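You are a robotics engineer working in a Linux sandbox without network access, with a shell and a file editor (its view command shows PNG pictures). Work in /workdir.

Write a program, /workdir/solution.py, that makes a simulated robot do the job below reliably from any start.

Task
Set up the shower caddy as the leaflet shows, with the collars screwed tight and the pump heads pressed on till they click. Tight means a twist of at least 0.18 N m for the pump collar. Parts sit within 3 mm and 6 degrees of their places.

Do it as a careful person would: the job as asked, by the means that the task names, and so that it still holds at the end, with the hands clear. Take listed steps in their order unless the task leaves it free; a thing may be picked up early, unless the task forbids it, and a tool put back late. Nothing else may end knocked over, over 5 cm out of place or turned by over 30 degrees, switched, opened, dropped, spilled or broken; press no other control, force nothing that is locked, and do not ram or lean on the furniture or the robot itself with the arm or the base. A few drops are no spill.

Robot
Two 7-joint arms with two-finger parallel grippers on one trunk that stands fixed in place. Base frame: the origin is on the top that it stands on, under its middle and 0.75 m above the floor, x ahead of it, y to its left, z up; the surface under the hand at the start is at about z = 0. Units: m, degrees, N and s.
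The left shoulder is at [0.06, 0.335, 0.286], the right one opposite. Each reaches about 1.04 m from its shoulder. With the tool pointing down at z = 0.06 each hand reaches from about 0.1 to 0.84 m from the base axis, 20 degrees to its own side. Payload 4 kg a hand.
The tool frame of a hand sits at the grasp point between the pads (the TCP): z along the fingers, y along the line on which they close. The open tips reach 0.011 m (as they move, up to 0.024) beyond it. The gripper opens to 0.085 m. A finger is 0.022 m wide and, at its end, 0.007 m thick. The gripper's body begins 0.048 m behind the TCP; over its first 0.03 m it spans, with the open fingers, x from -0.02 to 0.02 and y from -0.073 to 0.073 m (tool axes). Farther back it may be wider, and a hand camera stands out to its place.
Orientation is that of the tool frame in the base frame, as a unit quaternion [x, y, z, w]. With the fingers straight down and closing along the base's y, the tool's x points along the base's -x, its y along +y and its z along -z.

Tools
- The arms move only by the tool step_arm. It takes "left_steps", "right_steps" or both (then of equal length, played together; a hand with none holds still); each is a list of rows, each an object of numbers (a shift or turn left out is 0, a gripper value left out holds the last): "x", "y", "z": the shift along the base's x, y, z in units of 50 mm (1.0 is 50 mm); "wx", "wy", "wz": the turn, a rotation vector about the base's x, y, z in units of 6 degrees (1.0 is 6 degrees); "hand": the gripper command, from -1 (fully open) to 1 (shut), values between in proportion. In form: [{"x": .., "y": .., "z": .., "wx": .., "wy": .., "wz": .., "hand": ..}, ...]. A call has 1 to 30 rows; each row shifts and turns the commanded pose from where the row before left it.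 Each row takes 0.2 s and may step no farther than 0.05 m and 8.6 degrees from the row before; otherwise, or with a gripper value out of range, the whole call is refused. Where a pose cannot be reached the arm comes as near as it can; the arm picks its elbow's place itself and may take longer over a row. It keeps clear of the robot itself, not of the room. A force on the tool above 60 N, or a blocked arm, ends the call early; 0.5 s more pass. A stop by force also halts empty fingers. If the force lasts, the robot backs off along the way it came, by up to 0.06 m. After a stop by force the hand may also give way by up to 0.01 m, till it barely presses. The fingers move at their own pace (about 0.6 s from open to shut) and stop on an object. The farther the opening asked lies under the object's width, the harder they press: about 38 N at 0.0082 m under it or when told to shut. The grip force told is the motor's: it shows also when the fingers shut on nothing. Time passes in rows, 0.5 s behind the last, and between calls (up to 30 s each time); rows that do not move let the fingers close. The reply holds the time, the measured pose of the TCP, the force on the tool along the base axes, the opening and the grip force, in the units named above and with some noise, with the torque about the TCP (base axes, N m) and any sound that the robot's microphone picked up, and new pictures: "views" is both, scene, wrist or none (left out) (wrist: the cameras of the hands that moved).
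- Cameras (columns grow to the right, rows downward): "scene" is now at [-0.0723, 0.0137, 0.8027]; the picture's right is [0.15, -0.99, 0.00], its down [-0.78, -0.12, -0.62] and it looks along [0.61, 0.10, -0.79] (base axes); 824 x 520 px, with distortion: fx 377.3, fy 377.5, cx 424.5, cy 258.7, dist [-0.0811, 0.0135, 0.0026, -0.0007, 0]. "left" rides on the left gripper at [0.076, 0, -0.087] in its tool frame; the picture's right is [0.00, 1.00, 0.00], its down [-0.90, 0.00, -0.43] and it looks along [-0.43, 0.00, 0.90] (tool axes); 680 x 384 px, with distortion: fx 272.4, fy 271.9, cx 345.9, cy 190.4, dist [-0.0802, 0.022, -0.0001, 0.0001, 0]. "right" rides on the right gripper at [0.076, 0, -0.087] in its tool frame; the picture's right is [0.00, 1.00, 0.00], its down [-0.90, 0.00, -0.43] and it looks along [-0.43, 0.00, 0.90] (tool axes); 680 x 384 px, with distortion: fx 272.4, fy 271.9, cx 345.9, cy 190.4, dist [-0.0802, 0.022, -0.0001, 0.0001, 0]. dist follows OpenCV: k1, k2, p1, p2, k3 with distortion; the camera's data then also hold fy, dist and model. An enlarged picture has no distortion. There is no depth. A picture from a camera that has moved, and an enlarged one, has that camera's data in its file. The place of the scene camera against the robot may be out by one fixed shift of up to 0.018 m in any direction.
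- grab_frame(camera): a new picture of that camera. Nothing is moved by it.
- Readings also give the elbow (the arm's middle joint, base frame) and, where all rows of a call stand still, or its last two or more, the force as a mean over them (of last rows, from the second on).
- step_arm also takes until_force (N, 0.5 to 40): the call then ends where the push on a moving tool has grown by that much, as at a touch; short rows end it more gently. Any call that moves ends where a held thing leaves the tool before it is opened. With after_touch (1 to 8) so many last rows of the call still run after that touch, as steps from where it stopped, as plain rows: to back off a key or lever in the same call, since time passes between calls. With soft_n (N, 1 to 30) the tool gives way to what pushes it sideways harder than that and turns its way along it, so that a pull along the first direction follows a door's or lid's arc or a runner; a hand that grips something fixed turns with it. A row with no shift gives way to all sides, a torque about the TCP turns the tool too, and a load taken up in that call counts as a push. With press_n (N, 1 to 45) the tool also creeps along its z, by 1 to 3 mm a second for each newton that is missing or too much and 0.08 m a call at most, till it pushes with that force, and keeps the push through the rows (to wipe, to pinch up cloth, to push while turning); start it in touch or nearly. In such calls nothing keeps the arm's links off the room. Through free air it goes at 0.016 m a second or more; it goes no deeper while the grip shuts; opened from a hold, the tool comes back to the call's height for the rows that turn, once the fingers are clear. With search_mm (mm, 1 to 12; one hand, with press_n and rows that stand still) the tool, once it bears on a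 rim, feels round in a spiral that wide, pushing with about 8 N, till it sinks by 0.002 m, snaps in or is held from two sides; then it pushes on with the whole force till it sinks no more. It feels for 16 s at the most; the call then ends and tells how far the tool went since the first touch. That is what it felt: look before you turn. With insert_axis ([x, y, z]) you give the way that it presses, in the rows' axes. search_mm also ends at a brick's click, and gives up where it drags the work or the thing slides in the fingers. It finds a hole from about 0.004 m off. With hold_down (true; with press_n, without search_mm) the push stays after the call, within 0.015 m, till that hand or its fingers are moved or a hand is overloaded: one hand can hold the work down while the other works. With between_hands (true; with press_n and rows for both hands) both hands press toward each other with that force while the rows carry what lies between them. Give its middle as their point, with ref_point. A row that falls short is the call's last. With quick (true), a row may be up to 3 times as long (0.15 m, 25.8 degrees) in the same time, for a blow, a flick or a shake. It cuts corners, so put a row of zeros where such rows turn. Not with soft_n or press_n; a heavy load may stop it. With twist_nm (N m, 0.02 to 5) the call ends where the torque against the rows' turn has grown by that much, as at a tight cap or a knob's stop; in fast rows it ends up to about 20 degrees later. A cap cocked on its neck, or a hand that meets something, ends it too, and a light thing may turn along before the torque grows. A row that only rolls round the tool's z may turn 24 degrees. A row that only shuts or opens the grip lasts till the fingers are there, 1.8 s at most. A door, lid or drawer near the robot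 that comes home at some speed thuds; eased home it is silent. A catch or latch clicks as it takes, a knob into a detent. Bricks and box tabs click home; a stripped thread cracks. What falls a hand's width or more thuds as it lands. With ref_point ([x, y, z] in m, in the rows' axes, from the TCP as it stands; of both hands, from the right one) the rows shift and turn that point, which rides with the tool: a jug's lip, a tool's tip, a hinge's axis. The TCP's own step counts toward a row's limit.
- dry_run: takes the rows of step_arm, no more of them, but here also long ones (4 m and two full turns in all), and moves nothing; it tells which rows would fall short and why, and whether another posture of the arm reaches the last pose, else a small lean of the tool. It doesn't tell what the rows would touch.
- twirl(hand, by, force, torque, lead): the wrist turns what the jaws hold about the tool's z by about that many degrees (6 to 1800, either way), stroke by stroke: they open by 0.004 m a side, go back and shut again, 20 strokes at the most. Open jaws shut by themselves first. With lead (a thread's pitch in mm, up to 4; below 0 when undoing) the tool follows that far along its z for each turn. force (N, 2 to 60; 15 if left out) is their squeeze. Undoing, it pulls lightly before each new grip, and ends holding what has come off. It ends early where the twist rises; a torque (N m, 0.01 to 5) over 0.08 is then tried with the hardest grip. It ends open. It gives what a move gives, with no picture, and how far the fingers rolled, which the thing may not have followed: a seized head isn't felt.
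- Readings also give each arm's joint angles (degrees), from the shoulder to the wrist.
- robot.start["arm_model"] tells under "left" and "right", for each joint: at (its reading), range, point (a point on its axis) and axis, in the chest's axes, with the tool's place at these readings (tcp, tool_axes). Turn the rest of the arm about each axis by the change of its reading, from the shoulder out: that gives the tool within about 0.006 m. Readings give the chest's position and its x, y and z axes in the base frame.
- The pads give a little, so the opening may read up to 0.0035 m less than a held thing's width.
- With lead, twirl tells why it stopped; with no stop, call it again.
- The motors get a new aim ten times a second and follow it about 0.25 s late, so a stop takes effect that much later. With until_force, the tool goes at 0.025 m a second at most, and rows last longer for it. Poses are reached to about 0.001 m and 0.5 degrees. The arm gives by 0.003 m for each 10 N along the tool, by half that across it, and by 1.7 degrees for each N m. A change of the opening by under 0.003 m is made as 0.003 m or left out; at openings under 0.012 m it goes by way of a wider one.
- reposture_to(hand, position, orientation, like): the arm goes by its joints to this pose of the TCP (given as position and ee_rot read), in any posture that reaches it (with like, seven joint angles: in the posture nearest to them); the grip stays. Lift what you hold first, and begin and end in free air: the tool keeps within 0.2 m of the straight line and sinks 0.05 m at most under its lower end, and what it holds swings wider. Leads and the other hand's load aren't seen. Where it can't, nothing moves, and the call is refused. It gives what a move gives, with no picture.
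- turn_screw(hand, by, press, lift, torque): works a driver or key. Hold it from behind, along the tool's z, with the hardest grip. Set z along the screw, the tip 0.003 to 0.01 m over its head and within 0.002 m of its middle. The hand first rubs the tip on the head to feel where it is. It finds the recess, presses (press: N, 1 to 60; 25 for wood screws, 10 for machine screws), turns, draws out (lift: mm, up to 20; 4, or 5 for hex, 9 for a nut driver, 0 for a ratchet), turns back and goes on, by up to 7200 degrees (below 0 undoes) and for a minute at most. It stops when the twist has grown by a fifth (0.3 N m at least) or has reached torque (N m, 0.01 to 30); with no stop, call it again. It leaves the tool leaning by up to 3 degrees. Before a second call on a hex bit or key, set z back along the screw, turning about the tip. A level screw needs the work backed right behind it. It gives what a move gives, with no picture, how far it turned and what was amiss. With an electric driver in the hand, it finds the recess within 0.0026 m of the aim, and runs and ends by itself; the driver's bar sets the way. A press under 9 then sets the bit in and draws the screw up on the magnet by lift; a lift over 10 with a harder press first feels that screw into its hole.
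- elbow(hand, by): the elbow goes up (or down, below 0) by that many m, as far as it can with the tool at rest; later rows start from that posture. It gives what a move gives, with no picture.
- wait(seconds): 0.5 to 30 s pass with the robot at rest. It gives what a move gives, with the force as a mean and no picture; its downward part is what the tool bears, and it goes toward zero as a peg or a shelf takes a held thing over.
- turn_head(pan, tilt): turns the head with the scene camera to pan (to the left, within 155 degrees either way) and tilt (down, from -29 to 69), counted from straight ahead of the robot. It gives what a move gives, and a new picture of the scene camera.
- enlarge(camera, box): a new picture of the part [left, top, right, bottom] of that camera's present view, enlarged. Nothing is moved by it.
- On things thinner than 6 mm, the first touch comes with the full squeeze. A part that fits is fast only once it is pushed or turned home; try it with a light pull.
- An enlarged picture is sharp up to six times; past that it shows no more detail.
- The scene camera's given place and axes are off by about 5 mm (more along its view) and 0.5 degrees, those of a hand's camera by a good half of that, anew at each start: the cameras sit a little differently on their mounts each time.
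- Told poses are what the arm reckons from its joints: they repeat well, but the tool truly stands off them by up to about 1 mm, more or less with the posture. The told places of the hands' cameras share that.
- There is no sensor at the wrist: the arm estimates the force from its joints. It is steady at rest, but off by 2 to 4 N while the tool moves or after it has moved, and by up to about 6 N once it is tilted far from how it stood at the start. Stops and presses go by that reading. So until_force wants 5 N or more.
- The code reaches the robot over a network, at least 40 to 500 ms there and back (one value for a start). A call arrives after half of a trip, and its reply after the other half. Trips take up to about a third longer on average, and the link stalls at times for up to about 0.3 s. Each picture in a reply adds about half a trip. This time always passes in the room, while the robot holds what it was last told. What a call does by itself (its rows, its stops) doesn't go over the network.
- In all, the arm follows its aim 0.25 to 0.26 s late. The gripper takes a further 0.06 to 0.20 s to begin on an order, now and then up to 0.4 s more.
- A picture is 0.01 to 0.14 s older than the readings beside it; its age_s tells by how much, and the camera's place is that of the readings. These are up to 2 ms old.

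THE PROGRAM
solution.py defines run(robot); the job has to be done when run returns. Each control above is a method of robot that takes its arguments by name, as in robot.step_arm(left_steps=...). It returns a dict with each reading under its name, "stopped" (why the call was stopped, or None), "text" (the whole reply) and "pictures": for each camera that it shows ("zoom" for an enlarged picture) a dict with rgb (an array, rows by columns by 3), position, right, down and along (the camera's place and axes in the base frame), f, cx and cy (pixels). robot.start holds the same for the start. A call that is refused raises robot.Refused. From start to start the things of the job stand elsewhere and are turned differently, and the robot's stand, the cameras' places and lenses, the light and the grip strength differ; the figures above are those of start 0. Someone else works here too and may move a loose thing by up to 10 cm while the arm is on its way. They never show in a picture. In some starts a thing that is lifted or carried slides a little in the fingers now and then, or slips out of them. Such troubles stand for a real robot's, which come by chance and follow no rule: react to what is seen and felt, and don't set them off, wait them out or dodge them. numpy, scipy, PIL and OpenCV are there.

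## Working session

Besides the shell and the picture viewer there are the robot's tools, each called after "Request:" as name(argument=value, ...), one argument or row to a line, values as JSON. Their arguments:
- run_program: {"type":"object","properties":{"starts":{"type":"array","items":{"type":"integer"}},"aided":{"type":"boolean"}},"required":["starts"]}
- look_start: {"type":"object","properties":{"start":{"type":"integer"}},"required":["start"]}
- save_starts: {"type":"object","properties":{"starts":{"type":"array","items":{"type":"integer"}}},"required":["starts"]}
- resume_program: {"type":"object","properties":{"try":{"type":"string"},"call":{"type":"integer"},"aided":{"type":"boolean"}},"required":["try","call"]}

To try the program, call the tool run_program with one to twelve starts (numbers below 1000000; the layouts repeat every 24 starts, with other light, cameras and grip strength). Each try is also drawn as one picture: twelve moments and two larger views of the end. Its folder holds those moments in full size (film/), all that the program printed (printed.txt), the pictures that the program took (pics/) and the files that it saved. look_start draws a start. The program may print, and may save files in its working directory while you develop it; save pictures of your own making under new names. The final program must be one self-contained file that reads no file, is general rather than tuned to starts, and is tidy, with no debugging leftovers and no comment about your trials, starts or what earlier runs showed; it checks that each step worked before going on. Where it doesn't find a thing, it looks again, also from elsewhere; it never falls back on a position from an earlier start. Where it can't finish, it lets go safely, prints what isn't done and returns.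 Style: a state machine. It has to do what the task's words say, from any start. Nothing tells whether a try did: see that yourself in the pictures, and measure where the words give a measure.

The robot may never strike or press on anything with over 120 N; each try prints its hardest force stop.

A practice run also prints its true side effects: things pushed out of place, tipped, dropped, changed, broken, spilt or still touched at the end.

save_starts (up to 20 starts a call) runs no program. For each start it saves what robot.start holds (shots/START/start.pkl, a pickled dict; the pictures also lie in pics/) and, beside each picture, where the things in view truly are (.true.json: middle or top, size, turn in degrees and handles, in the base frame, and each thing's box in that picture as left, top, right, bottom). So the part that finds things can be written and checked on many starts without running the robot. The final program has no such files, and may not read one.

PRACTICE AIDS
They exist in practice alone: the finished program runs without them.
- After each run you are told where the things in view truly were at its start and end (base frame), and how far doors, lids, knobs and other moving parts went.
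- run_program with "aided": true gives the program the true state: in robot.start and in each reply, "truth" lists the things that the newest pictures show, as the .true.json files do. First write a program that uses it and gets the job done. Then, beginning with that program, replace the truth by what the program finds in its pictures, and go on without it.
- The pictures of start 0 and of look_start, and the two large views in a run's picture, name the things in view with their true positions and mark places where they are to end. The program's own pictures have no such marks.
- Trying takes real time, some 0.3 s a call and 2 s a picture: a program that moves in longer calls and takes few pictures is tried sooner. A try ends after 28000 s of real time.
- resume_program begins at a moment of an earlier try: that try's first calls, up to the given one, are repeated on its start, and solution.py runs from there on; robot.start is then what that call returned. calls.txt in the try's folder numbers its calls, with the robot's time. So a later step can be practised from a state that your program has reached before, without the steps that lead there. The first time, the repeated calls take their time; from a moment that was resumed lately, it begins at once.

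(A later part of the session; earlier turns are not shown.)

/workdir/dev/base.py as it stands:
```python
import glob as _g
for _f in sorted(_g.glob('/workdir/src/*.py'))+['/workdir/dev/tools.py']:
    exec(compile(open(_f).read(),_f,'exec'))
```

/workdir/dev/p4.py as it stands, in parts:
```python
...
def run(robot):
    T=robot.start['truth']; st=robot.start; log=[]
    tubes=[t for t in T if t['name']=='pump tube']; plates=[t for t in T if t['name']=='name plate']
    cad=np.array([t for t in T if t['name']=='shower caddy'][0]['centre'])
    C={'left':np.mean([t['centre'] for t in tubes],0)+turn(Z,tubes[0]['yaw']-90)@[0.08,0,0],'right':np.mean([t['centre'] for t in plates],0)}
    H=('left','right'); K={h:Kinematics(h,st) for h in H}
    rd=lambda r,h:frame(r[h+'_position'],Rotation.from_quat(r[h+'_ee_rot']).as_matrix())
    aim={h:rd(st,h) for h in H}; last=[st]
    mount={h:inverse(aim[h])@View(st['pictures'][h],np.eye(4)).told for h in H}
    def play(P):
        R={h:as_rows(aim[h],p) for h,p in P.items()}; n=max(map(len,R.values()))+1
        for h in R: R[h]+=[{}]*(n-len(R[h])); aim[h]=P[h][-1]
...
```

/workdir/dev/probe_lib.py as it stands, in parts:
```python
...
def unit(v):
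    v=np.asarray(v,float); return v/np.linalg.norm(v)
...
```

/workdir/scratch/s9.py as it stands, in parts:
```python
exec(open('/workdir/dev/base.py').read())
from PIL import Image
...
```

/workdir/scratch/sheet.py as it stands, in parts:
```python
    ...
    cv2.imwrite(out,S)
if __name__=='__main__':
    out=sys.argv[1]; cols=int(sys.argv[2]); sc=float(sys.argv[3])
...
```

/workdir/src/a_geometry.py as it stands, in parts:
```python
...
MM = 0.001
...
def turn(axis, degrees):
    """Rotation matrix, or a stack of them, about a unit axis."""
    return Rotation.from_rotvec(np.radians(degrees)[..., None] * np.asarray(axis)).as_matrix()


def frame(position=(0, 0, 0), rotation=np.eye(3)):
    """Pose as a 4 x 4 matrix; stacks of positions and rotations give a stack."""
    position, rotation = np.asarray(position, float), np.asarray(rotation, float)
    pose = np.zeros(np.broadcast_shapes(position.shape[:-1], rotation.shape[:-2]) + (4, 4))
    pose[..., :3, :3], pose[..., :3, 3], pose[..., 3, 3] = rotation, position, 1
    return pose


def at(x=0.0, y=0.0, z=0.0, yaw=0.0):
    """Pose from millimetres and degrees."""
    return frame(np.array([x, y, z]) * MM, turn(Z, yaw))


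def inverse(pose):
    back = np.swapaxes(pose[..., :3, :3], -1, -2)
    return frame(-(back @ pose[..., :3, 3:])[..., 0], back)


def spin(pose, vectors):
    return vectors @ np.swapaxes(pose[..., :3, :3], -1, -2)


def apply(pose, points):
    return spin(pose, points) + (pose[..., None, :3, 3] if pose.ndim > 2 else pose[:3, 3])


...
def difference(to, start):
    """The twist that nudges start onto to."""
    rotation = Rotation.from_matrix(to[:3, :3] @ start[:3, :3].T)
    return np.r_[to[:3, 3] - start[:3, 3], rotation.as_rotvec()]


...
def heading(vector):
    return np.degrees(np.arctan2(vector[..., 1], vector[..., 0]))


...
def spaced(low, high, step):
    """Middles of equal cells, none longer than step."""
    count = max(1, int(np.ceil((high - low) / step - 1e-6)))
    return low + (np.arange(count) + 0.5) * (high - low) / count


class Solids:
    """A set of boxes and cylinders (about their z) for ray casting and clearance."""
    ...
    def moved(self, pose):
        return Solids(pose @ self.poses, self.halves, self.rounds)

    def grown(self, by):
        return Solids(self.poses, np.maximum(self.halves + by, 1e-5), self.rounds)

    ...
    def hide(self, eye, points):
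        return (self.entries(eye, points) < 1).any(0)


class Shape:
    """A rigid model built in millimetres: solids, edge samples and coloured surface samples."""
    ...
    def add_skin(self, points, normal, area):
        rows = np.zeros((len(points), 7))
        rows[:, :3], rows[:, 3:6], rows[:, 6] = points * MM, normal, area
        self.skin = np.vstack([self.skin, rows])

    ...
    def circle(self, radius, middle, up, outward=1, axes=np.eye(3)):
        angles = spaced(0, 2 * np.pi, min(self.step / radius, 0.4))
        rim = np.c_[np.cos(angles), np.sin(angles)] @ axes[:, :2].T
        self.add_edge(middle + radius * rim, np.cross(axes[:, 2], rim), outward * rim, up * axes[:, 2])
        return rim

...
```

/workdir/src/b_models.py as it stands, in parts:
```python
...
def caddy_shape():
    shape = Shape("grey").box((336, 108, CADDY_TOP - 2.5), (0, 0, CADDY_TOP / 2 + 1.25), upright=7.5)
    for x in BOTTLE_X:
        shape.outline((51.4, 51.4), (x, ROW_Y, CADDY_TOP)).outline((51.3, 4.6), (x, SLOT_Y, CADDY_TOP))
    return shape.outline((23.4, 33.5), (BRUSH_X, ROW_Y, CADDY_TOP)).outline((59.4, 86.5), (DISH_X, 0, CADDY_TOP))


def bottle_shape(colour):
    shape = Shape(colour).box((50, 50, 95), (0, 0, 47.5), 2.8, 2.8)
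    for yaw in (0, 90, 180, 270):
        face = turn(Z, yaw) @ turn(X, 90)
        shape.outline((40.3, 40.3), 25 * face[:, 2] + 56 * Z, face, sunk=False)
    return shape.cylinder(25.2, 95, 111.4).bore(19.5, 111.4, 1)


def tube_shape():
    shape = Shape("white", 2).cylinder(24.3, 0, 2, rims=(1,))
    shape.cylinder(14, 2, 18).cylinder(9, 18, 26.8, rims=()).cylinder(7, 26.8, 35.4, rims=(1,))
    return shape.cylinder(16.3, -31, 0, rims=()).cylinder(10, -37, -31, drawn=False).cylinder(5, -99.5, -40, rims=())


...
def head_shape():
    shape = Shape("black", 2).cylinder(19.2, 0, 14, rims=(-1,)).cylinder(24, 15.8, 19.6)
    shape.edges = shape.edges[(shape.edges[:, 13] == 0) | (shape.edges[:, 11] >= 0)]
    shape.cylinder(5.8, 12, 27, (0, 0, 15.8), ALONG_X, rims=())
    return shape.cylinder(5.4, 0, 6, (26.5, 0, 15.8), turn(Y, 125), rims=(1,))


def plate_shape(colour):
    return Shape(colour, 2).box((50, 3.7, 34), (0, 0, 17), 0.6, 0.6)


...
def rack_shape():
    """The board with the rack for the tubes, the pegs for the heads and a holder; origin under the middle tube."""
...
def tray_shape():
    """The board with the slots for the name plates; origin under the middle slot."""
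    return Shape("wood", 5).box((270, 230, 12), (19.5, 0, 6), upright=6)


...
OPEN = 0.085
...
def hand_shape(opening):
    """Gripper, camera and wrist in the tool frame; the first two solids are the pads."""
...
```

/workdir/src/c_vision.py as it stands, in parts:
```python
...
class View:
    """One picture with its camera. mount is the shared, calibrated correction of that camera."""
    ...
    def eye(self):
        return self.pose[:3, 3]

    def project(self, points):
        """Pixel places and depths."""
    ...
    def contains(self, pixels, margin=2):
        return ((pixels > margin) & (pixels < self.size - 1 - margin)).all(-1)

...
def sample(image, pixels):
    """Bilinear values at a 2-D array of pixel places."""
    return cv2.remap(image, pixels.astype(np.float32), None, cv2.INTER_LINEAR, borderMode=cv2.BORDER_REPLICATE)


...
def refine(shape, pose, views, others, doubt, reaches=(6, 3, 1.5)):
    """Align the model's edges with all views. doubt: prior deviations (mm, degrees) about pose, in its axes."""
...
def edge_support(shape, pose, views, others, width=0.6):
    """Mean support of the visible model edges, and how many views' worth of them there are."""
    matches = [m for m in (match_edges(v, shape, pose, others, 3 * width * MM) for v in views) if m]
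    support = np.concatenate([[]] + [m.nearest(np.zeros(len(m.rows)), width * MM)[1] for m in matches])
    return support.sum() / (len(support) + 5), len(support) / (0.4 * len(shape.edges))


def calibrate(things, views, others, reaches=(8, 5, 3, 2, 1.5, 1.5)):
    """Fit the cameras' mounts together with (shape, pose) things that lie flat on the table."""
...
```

View /workdir/scratch/o1.png

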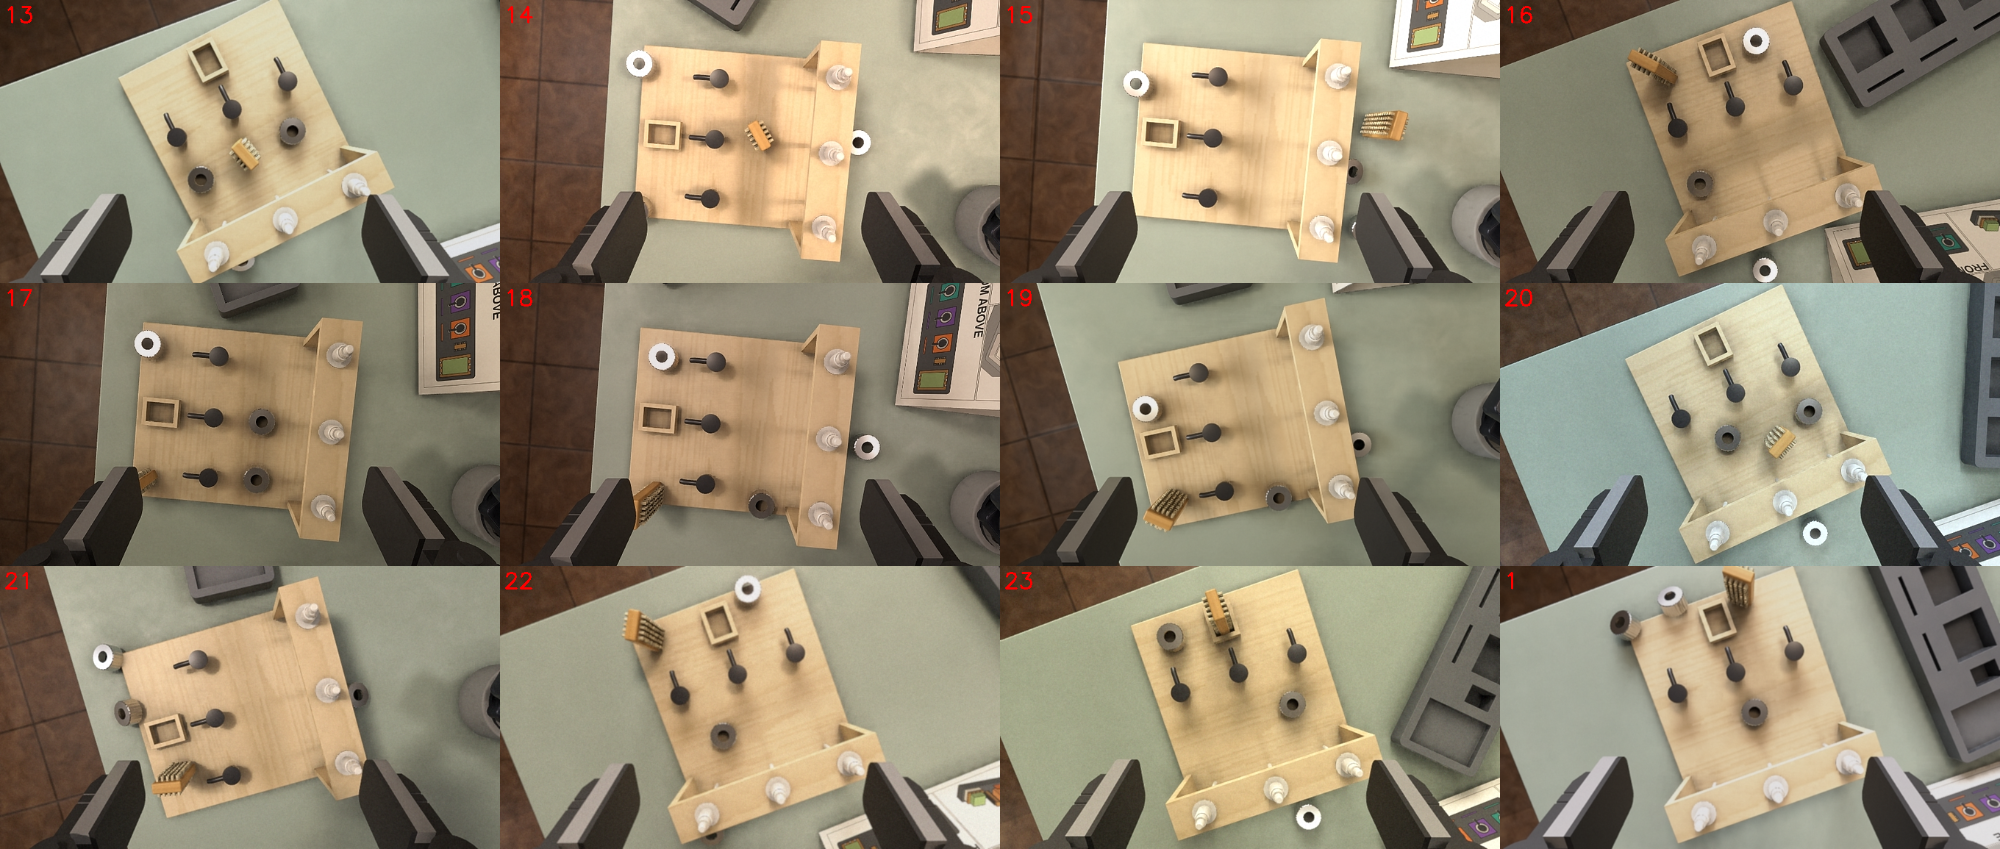

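View /workdir/scratch/o2.png

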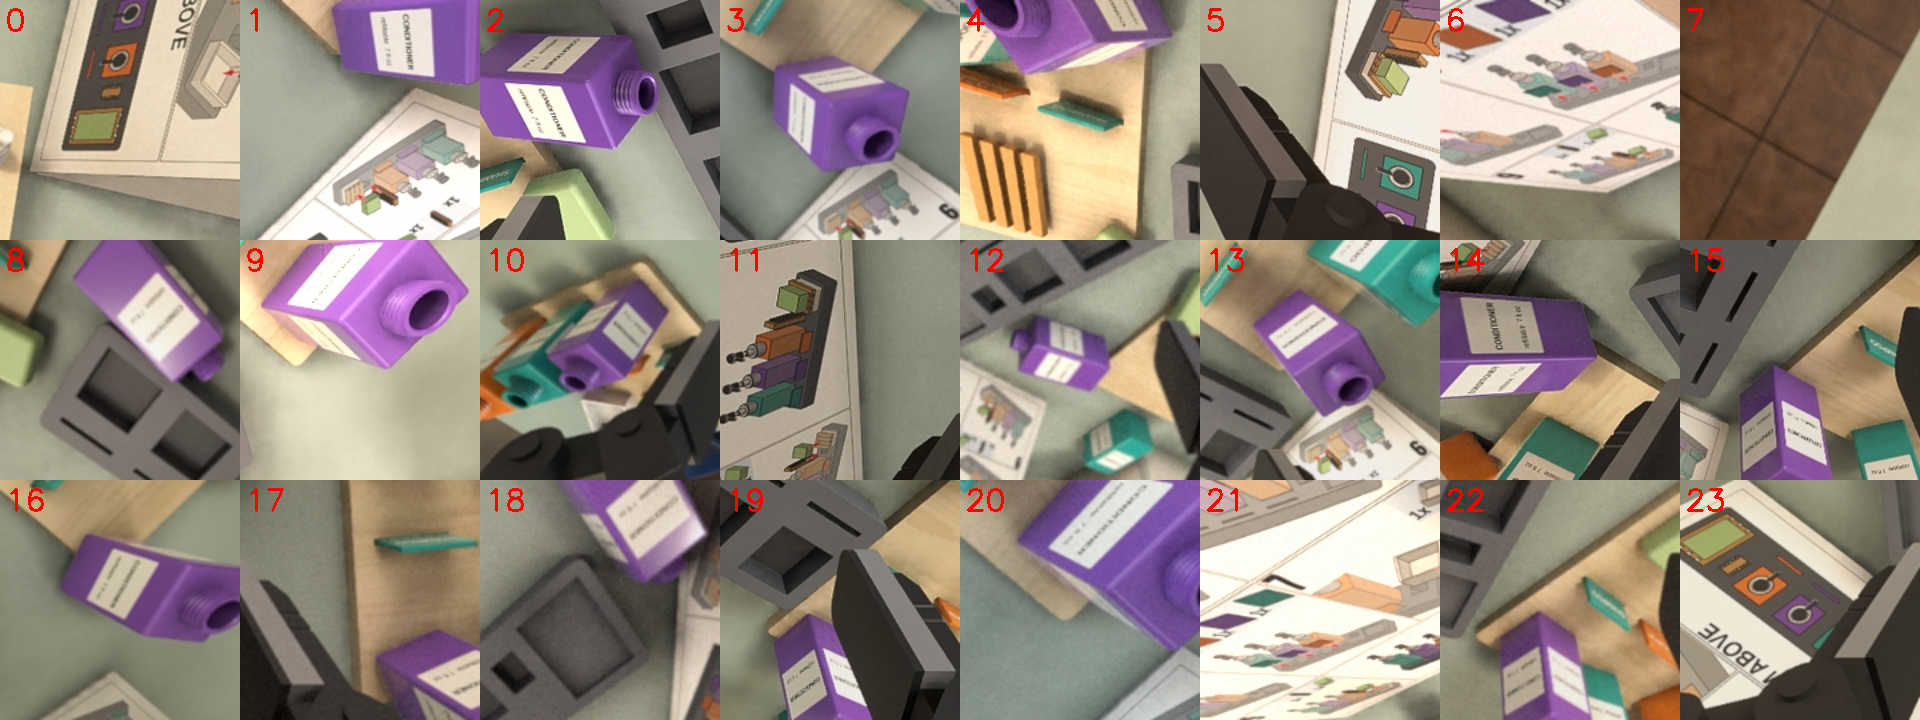

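```bash
cd /workdir
cat > dev/d1.py <<'E'
exec(open('/workdir/dev/base.py').read())
import time
def truth_poses(T):
    g=lambda n:[t for t in T if t['name']==n]
    c=g('shower caddy')[0]; tubes=g('pump tube'); plates=g('name plate')
    cad=frame(np.r_[c['centre'][:2],0],turn(Z,c['yaw']))
    rack=frame(np.r_[np.mean([t['centre'] for t in tubes],0)[:2],0],turn(Z,heading(np.subtract(tubes[2]['centre'],tubes[0]['centre']))-90))
    tray=frame(np.r_[np.mean([t['centre'] for t in plates],0)[:2],0],turn(Z,plates[0]['yaw']-90))
    return cad,rack,tray
def load(i):
    L=pickle.load(open(f'/workdir/data/{i}/log.pkl','rb'))
    M={c:np.eye(4) for c in('left','right','scene')}; V=[]
    for l in L:
        hs=hand_shape(OPEN).solids.grown(3*MM).moved(View(l[2],np.eye(4)).told@inverse(l[6])) if l[1]!='scene' else Solids()
        v=View(l[2],M[l[1]],hs); v.tag=l[0]; v.cam=l[1]; v.told_mount=l[6]; V.append(v)
    T=pickle.load(open(f'/workdir/shots/{i}/start.pkl','rb')).get('truth') or L[0][5]
    return V,M,L[0][5]
if __name__=='__main__':
    out={}
    CS,RS,TS=caddy_shape(),rack_shape(),tray_shape()
    for i in range(24):
        t0=time.time()
        V,M,T=load(i)
        if i==0: print(T[1],T[0])
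        cad,rack,tray=truth_poses(T)
        W=[v for v in V if v.cam!='scene']
        c=[cad@at(yaw=a) for a in(0,90,180,270)]
        sup=[edge_support(CS,refine(CS,p,[W[0]],Solids(),(8,8,5,1,1,2),(8,4,2)),[W[0]],Solids())[0] for p in c]
        cad=c[int(np.argmax(sup))]
        P=calibrate([(CS,cad),(RS,rack),(TS,tray)],W,Solids())
        print(i,np.argmax(sup),[ (difference(p,q)[:2]*1e3).round(1).tolist() for p,q in zip(P,(cad,rack,tray))],[round(float(edge_support(s,p,W,Solids())[0]),2) for s,p in zip((CS,RS,TS),P)],[(difference(M[h],np.eye(4))[:3]*1e3).round(1).tolist() for h in('left','right')],round(time.time()-t0,1))
        out[i]=(P,M)
    pickle.dump(out,open('/workdir/scratch/cal.pkl','wb'))
E
python3 dev/d1.py
```

```text
{'name': 'refill bottle', 'centre': [0.706, -0.312, 0.068], 'size': [0.05, 0.05, 0.111], 'yaw': 131.0, 'tilt': 0, 'foot_top_z': [0.012, 0.123]} {'name': 'shower caddy', 'centre': [0.527, -0.036, 0.015], 'size': [0.336, 0.108, 0.03], 'yaw': -23.0, 'tilt': 0, 'foot_top_z': [0.0, 0.03]}
0 0 [[-0.1, -0.6], [-0.2, -0.3], [-0.5, -0.1]] [0.74, 0.62, 0.23] [[2.4, 0.7, -0.5], [-2.0, 1.7, 7.9]] 1.0
1 0 [[0.2, -1.6], [-0.9, -0.7], [-0.1, -1.2]] [0.74, 0.57, 0.49] [[4.1, 2.6, 6.8], [-0.4, -0.6, 0.7]] 1.0
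2 0 [[0.7, 0.3], [-0.5, 0.4], [1.4, 0.5]] [0.77, 0.63, 0.54] [[1.2, 0.0, -0.9], [1.4, -0.6, -6.2]] 0.9
3 0 [[0.2, -0.0], [-1.3, 0.7], [0.7, 0.4]] [0.76, 0.58, 0.48] [[-0.7, -1.4, -5.2], [1.8, 0.8, -1.5]] 1.0
4 0 [[0.8, -0.8], [0.9, -1.0], [1.7, -0.9]] [0.72, 0.64, 0.45] [[0.5, 2.1, 1.1], [3.2, -0.3, -4.3]] 1.0
5 0 [[1.2, 0.3], [1.2, 0.3], [2.1, 0.5]] [0.71, 0.6, 0.54] [[-2.7, 1.2, -1.4], [-1.1, -2.3, -4.1]] 0.9
6 0 [[-0.5, -0.4], [-0.8, -0.2], [0.3, 0.1]] [0.72, 0.6, 0.48] [[1.7, 0.9, -2.9], [3.0, 1.9, 0.7]] 0.9
7 0 [[1.2, 1.3], [0.8, 1.1], [1.2, 0.8]] [0.76, 0.62, 0.55] [[1.7, -0.2, 2.8], [-0.3, -0.9, 0.8]] 1.0
8 0 [[-1.1, 0.4], [-1.6, -0.1], [-0.5, 0.2]] [0.74, 0.6, 0.6] [[3.5, -0.9, -3.6], [0.2, -0.3, -4.0]] 0.9
9 0 [[-0.3, -0.3], [-0.7, -0.6], [0.8, -0.3]] [0.8, 0.5, 0.54] [[-0.1, -0.1, 1.0], [1.5, -0.6, -0.6]] 0.9
10 0 [[-0.3, 0.8], [-0.4, 0.9], [0.3, 0.1]] [0.73, 0.6, 0.58] [[0.5, -0.8, 2.0], [-1.1, -1.2, -9.5]] 0.9
11 0 [[0.8, -0.6], [1.2, 0.2], [0.6, -0.2]] [0.77, 0.66, 0.54] [[0.7, -0.1, -1.2], [1.1, 0.2, 0.1]] 0.9
12 0 [[0.5, 0.4], [0.0, 0.3], [1.1, 0.1]] [0.79, 0.61, 0.62] [[2.9, -2.7, -5.9], [1.1, 2.1, -2.8]] 0.9
13 0 [[0.0, 0.6], [-0.9, -0.0], [0.1, -0.1]] [0.82, 0.64, 0.62] [[2.6, 1.4, 6.8], [-0.2, 2.4, -1.4]] 0.9
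14 0 [[-0.8, 0.0], [-1.2, 0.0], [-1.1, 0.7]] [0.72, 0.64, 0.52] [[-0.4, 0.3, -1.5], [2.1, -2.2, -3.4]] 0.9
15 0 [[-0.5, -0.6], [-0.2, -1.2], [0.8, -0.2]] [0.8, 0.68, 0.45] [[3.6, 0.9, 1.4], [1.4, -0.5, -4.3]] 0.9
16 0 [[1.1, -0.4], [0.3, 0.4], [0.7, -0.1]] [0.75, 0.61, 0.6] [[3.2, 1.6, 4.9], [-0.7, 1.4, -2.0]] 0.9
17 0 [[0.4, -0.4], [-0.0, -0.3], [1.2, 0.4]] [0.78, 0.62, 0.61] [[0.2, 4.3, 2.0], [4.4, -0.6, 1.8]] 0.9
18 0 [[0.1, 0.8], [-0.9, 0.4], [0.5, 0.9]] [0.76, 0.64, 0.5] [[1.4, 0.4, 3.6], [1.2, 1.2, 1.8]] 0.9
19 0 [[-0.6, 0.2], [-0.7, -0.2], [0.2, 0.4]] [0.78, 0.68, 0.49] [[2.8, 0.4, -0.1], [0.4, -3.4, -7.7]] 0.9
20 0 [[-0.7, 0.2], [-0.8, 0.4], [0.5, 0.1]] [0.8, 0.63, 0.61] [[-0.3, 0.3, -2.4], [-0.3, 2.1, 0.2]] 1.0
21 0 [[0.0, -1.9], [-0.0, -1.9], [0.2, -0.4]] [0.73, 0.56, 0.48] [[2.7, 0.2, -1.5], [-1.2, -1.4, -0.8]] 0.9
22 0 [[-0.1, 0.9], [-1.0, 0.9], [0.3, 0.9]] [0.76, 0.59, 0.63] [[0.9, -0.1, 2.6], [-0.7, -2.5, 6.4]] 0.9
23 0 [[-0.3, 0.4], [0.0, 0.1], [-0.4, 0.3]] [0.73, 0.62, 0.53] [[-0.7, 0.4, 2.7], [1.8, 0.5, -4.6]] 1.0
```

```bash
cd /workdir; cat > dev/d2.py <<'E'
exec(open('/workdir/dev/d1.py').read().split("if __name__")[0])
CAL=pickle.load(open('/workdir/scratch/cal.pkl','rb'))
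CS,RS,TS=caddy_shape(),rack_shape(),tray_shape()
def loadcal(i):
    V,M,T=load(i); P,M2=CAL[i]
    for k in M: M[k][:]=M2[k]
    return V,M,T,P
def table_colour(views):
    px=[]
    g=np.array(list(itertools.product(spaced(0.25,0.7,0.01),spaced(-0.55,0.55,0.01),[0.])))
    for v in views:
        p,d=v.project(g); ok=v.contains(p)&~v.hand_solids.hide(v.eye,g)
        px.append(v.rgb[p[ok,1].astype(int),p[ok,0].astype(int)])
    L=np.log(np.vstack(px)+10.0)
    ab=np.c_[L[:,0]-L[:,1],L[:,2]-L[:,1]]
    m=np.array([-0.06,-0.1]); 
    w0=np.exp(-0.5*((ab-m)**2/[0.08**2,0.15**2]).sum(1))*(L[:,1]>np.quantile(L[:,1],0.3))
    for s in(0.06,0.04,0.03,0.03,0.03):
        w=w0*np.exp(-0.5*((ab-m)**2).sum(1)/s**2); m=w@ab/w.sum()
    return w@L/w.sum()
if __name__=='__main__':
    S={}
    for i in range(24):
        V,M,T,P=loadcal(i)
        ref={c:table_colour([v for v in V if v.cam==c]) for c in M}
        if i<6: print(i,{c:(np.exp(r)-10).round().tolist() for c,r in ref.items()},[int(np.exp(table_colour([v])[1])-10) for v in V])
        things=[(CS,P[0]),(RS,P[1]),(TS,P[2])]
        things+=[(tube_shape(),P[1]@at(0,y,116)) for y in(-75,0,75)]+[(head_shape(),P[1]@at(125,y,22)) for y in(-75,0,75)]
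        things+=[(plate_shape(c),P[2]@at(0,y,4,90)) for c,y in(('teal',75),('orange',0),('purple',-75))]
        cols=iter(('teal','purple','orange')); avoid=Solids()
        for t in T:
            mk={'drip dish':dish_shape,'soap grid':grid_shape,'olive soap':soap_shape,'hand brush':brush_shape,'pump collar':collar_shape}.get(t['name'])
            if t['name']=='refill bottle': c=next(cols); mk=lambda:bottle_shape(c)
            if not mk: continue
            if t['tilt']==0:
                s=mk(); p=frame(np.r_[t['centre'][:2],t['foot_top_z'][0]],turn(Z,t['yaw']))
                if t['name']=='hand brush': s.colour='brush'
                things.append((s,p))
            else: avoid+=Solids(frame(t['centre']),np.full(3,max(t['size'])*.6),[False])
        tab=Shape('table'); g=np.array(list(itertools.product(spaced(-140,200,15),spaced(-170,170,15),[0.2]))); tab.add_skin(g,Z,100)
        things+=[(tab,P[2]),(tab,P[0]@at(-30))]
        allS=sum((s.solids.moved(p) for s,p in things),Solids())
        for v in V[1:]:
            for s,p in things:
                pts=apply(p,s.skin[:,:3]); n=spin(p,s.skin[:,3:6]); px,d=v.project(pts)
                w=(n*unit(v.eye-pts)).sum(1); ok=(w>0.3)&v.contains(px)
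                if ok.sum()==0: continue
                ok[ok]=~(allS.grown(-0.4*MM)+avoid+v.hand_solids).hide(v.eye,pts[ok])
                if ok.sum()==0: continue
                L=np.log(sample(cv2.blur(v.rgb,(3,3)),px[ok][None])[0]+10.0)-ref[v.cam]
                S.setdefault(s.colour,[]).append(np.c_[L.mean(1),L[:,0]-L[:,1],L[:,2]-L[:,1],np.full(len(L),i)])
    S={k:np.vstack(v) for k,v in S.items()}; pickle.dump(S,open('/workdir/scratch/col.pkl','wb'))
    im=np.full((700,1400,3),255,np.uint8); C=dict(grey=(90,90,90),wood=(120,190,230),white=(255,200,200),black=(0,0,0),teal=(150,150,0),orange=(0,120,255),purple=(200,0,150),timber=(0,70,150),green=(0,220,0),brush=(0,0,255),chrome=(255,0,0),table=(150,200,150))
    for k,x in S.items():
        print(k,len(x),np.median(x[:,:3],0).round(2),(np.diff(np.quantile(x[:,:3],[.16,.84],axis=0),axis=0)[0]/2).round(2))
        for l,a,b,_ in x[np.random.permutation(len(x))[:1200]]:
            cv2.circle(im,(int(400+a*260),int(400-b*260)),1,C[k],-1); cv2.circle(im,(int(1100+(a-b)*170),int(200-l*250)),1,C[k],-1)
    cv2.imwrite('/workdir/scratch/o.png',im)
E
python3 dev/d2.py
```

```text
0 {'left': [173.0, 174.0, 150.0], 'right': [167.0, 162.0, 134.0], 'scene': [224.0, 225.0, 195.0]} [225, 180, 179, 173, 168, 176, 152, 191, 161, 149, 140, 166, 171, 151, 177]
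1 {'left': [161.0, 165.0, 150.0], 'right': [189.0, 191.0, 173.0], 'scene': [176.0, 179.0, 167.0]} [179, 169, 170, 158, 165, 172, 161, 157, 204, 195, 184, 205, 208, 176, 173]
2 {'left': [176.0, 179.0, 158.0], 'right': [160.0, 163.0, 144.0], 'scene': [177.0, 174.0, 152.0]} [174, 165, 171, 163, 188, 178, 163, 210, 166, 157, 154, 165, 145, 151, 177]
3 {'left': [134.0, 142.0, 132.0], 'right': [126.0, 132.0, 122.0], 'scene': [142.0, 149.0, 138.0]} [148, 151, 134, 129, 143, 143, 136, 155, 131, 127, 120, 131, 123, 121, 151]
4 {'left': [174.0, 172.0, 146.0], 'right': [130.0, 129.0, 108.0], 'scene': [157.0, 163.0, 146.0]} [162, 165, 180, 168, 163, 158, 153, 195, 118, 120, 119, 132, 131, 115, 150]
5 {'left': [158.0, 153.0, 133.0], 'right': [151.0, 152.0, 120.0], 'scene': [196.0, 200.0, 179.0]} [199, 163, 162, 157, 146, 156, 130, 161, 127, 161, 153, 147, 143, 152, 112]
grey 102286 [-0.33  0.05  0.09] [0.14 0.01 0.01]
wood 82067 [ 0.05  0.17 -0.14] [0.22 0.02 0.03]
table 88120 [-0.01  0.    0.  ] [0.17 0.01 0.01]
white 24061 [0.11 0.09 0.02] [0.21 0.03 0.05]
black 14506 [-0.81  0.14 -0.03] [0.28 0.05 0.1 ]
brush 3986 [-0.46  0.24 -0.28] [0.34 0.08 0.12]
chrome 1697 [-0.41  0.11  0.02] [0.37 0.04 0.06]
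purple 16479 [-0.41  0.39  0.58] [0.25 0.1  0.21]
timber 18892 [-0.17  0.3  -0.39] [0.39 0.05 0.1 ]
green 9847 [ 0.06 -0.05 -0.23] [0.29 0.04 0.03]
teal 14271 [-0.5  -0.5  -0.01] [0.3  0.33 0.05]
orange 7918 [-0.5   0.58 -0.57] [0.3  0.11 0.24]
```

View /workdir/scratch/o.png

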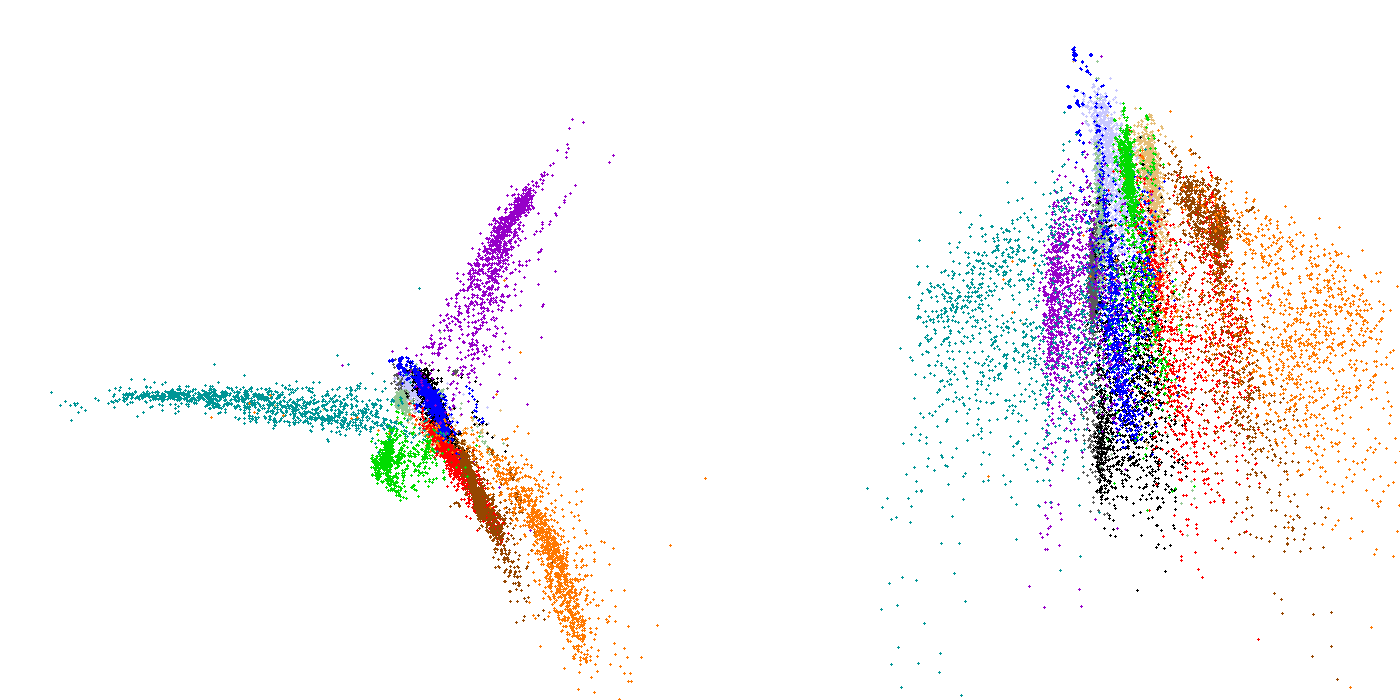

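```bash
cd /workdir; cat > dev/d3.py <<'E'
exec(open('/workdir/dev/d2.py').read().split("if __name__")[0])
S=pickle.load(open('/workdir/scratch/col.pkl','rb'))
def fit(x,nu=5):
    m=np.median(x,0); C=np.cov(x.T)
    for _ in range(30):
        d=((x-m)@np.linalg.inv(C)*(x-m)).sum(1); w=(nu+3)/(nu+d)
        m=w@x/w.sum(); C=((x-m).T*w)@(x-m)/len(x)
    return m,C+np.diag([.05,.012,.014])**2
F={k:fit(x[:,:3]) for k,x in S.items()}
for k,(m,C) in F.items():
    L=np.linalg.cholesky(C); print(f'    "{k}": ({", ".join(f"{v:.2f}" for v in m)}, {", ".join(f"{v:.3f}" for v in L[np.tril_indices(3)])}),')
F['other']=(np.array([-.6,.1,-.05]),np.diag([.6,.4,.4])**2)
F['floor']=(np.array([-1.15,.42,-.12]),np.diag([.25,.08,.06])**2)
col=dict(grey=(90,90,90),wood=(120,190,230),white=(255,255,255),black=(0,0,0),teal=(150,150,0),orange=(0,120,255),purple=(200,0,150),timber=(0,70,150),green=(0,220,0),brush=(0,0,255),chrome=(255,0,0),table=(150,200,150),other=(255,0,255),floor=(30,30,60))
pri=dict(table=4,wood=3,other=1,chrome=.5,brush=.5)
ims=[]
for i,j in[(0,0),(9,0),(4,2),(20,9),(14,9),(15,3),(3,10),(21,12)]:
    V,M,T,P=loadcal(i); v=V[j]; ref=table_colour([u for u in V if u.cam==v.cam])
    L=np.log(cv2.GaussianBlur(v.rgb.astype(np.float32),(0,0),.8)+10)-ref; x=np.stack([L.mean(2),L[...,0]-L[...,1],L[...,2]-L[...,1]],-1)
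    ll=np.stack([pri.get(k,1)*(1+((x-m)@np.linalg.inv(C)*(x-m)).sum(-1)/5)**-4/np.sqrt(np.linalg.det(C)) for k,(m,C) in F.items()],-1)
    ll/=ll.sum(-1,keepdims=True)
    ims+=[cv2.resize(a,(480,290)) for a in(v.rgb[...,::-1],(ll@np.array([col[k] for k in F])).astype(np.uint8))]
cv2.imwrite('/workdir/scratch/o.png',np.vstack([np.hstack(ims[i:i+4]) for i in range(0,16,4)]))
E
python3 dev/d3.py
```

```text
Traceback (most recent call last):
  File "/workdir/dev/d3.py", line 1, in <module>
    exec(open('/workdir/dev/d2.py').read().split("if __name__")[0])
    ~~~~^^^^^^^^^^^^^^^^^^^^^^^^^^^^^^^^^^^^^^^^^^^^^^^^^^^^^^^^^^^
  File "<string>", line 1
    exec(open('/workdir/dev/d1.py').read().split("
                                                 ^
SyntaxError: unterminated string literal (detected at line 1)
```

View /workdir/scratch/o.png

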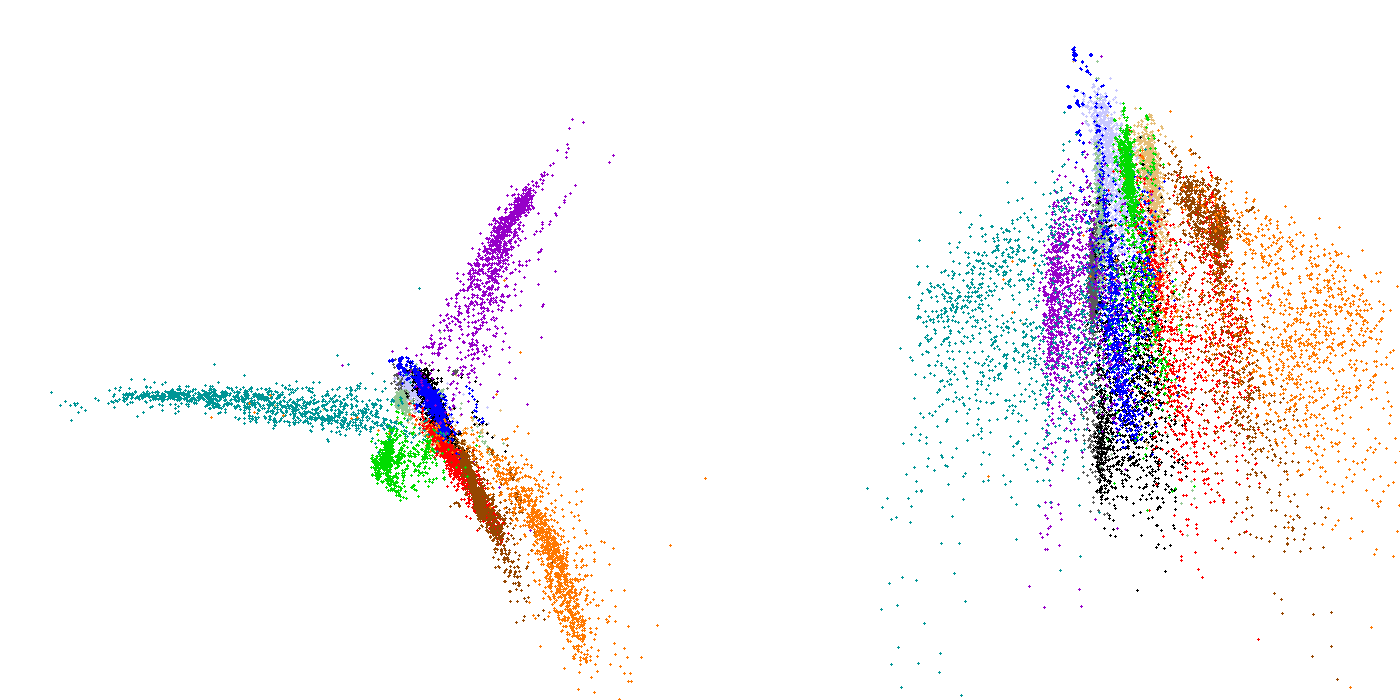

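```bash
cd /workdir; python3 - <<'E'
a=open('dev/d1.py').read().split("\nif __name__")[0]
b=open('dev/d2.py').read().split("\nif __name__")[0].split("\n",1)[1]
open('dev/data.py','w').write(a+"\n"+b+"\n")
s=open('dev/d3.py').read().split("\n",1)[1]
open('dev/d3.py','w').write("exec(open('/workdir/dev/data.py').read())\n"+s)
E
python3 dev/d3.py
```

```text
    "grey": (-0.33, 0.05, 0.09, 0.141, 0.004, 0.015, 0.004, 0.001, 0.018),
    "wood": (0.04, 0.17, -0.14, 0.177, -0.008, 0.023, 0.013, -0.010, 0.024),
    "table": (-0.01, 0.00, 0.00, 0.140, -0.002, 0.015, 0.005, -0.001, 0.017),
    "white": (0.11, 0.09, 0.01, 0.182, -0.020, 0.026, 0.029, -0.021, 0.027),
    "black": (-0.78, 0.13, -0.03, 0.254, 0.000, 0.043, -0.010, -0.074, 0.040),
    "brush": (-0.46, 0.24, -0.28, 0.299, -0.013, 0.070, 0.021, -0.101, 0.036),
    "chrome": (-0.41, 0.11, 0.02, 0.332, -0.025, 0.030, 0.028, -0.038, 0.032),
    "purple": (-0.41, 0.38, 0.57, 0.233, -0.021, 0.085, -0.023, 0.140, 0.098),
    "timber": (-0.25, 0.30, -0.38, 0.310, -0.034, 0.025, 0.062, -0.042, 0.049),
    "green": (0.03, -0.05, -0.23, 0.200, -0.007, 0.032, 0.020, 0.008, 0.029),
    "teal": (-0.50, -0.53, -0.02, 0.274, 0.062, 0.268, 0.010, -0.029, 0.032),
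    "orange": (-0.51, 0.57, -0.58, 0.271, -0.048, 0.089, 0.075, -0.146, 0.098),
```

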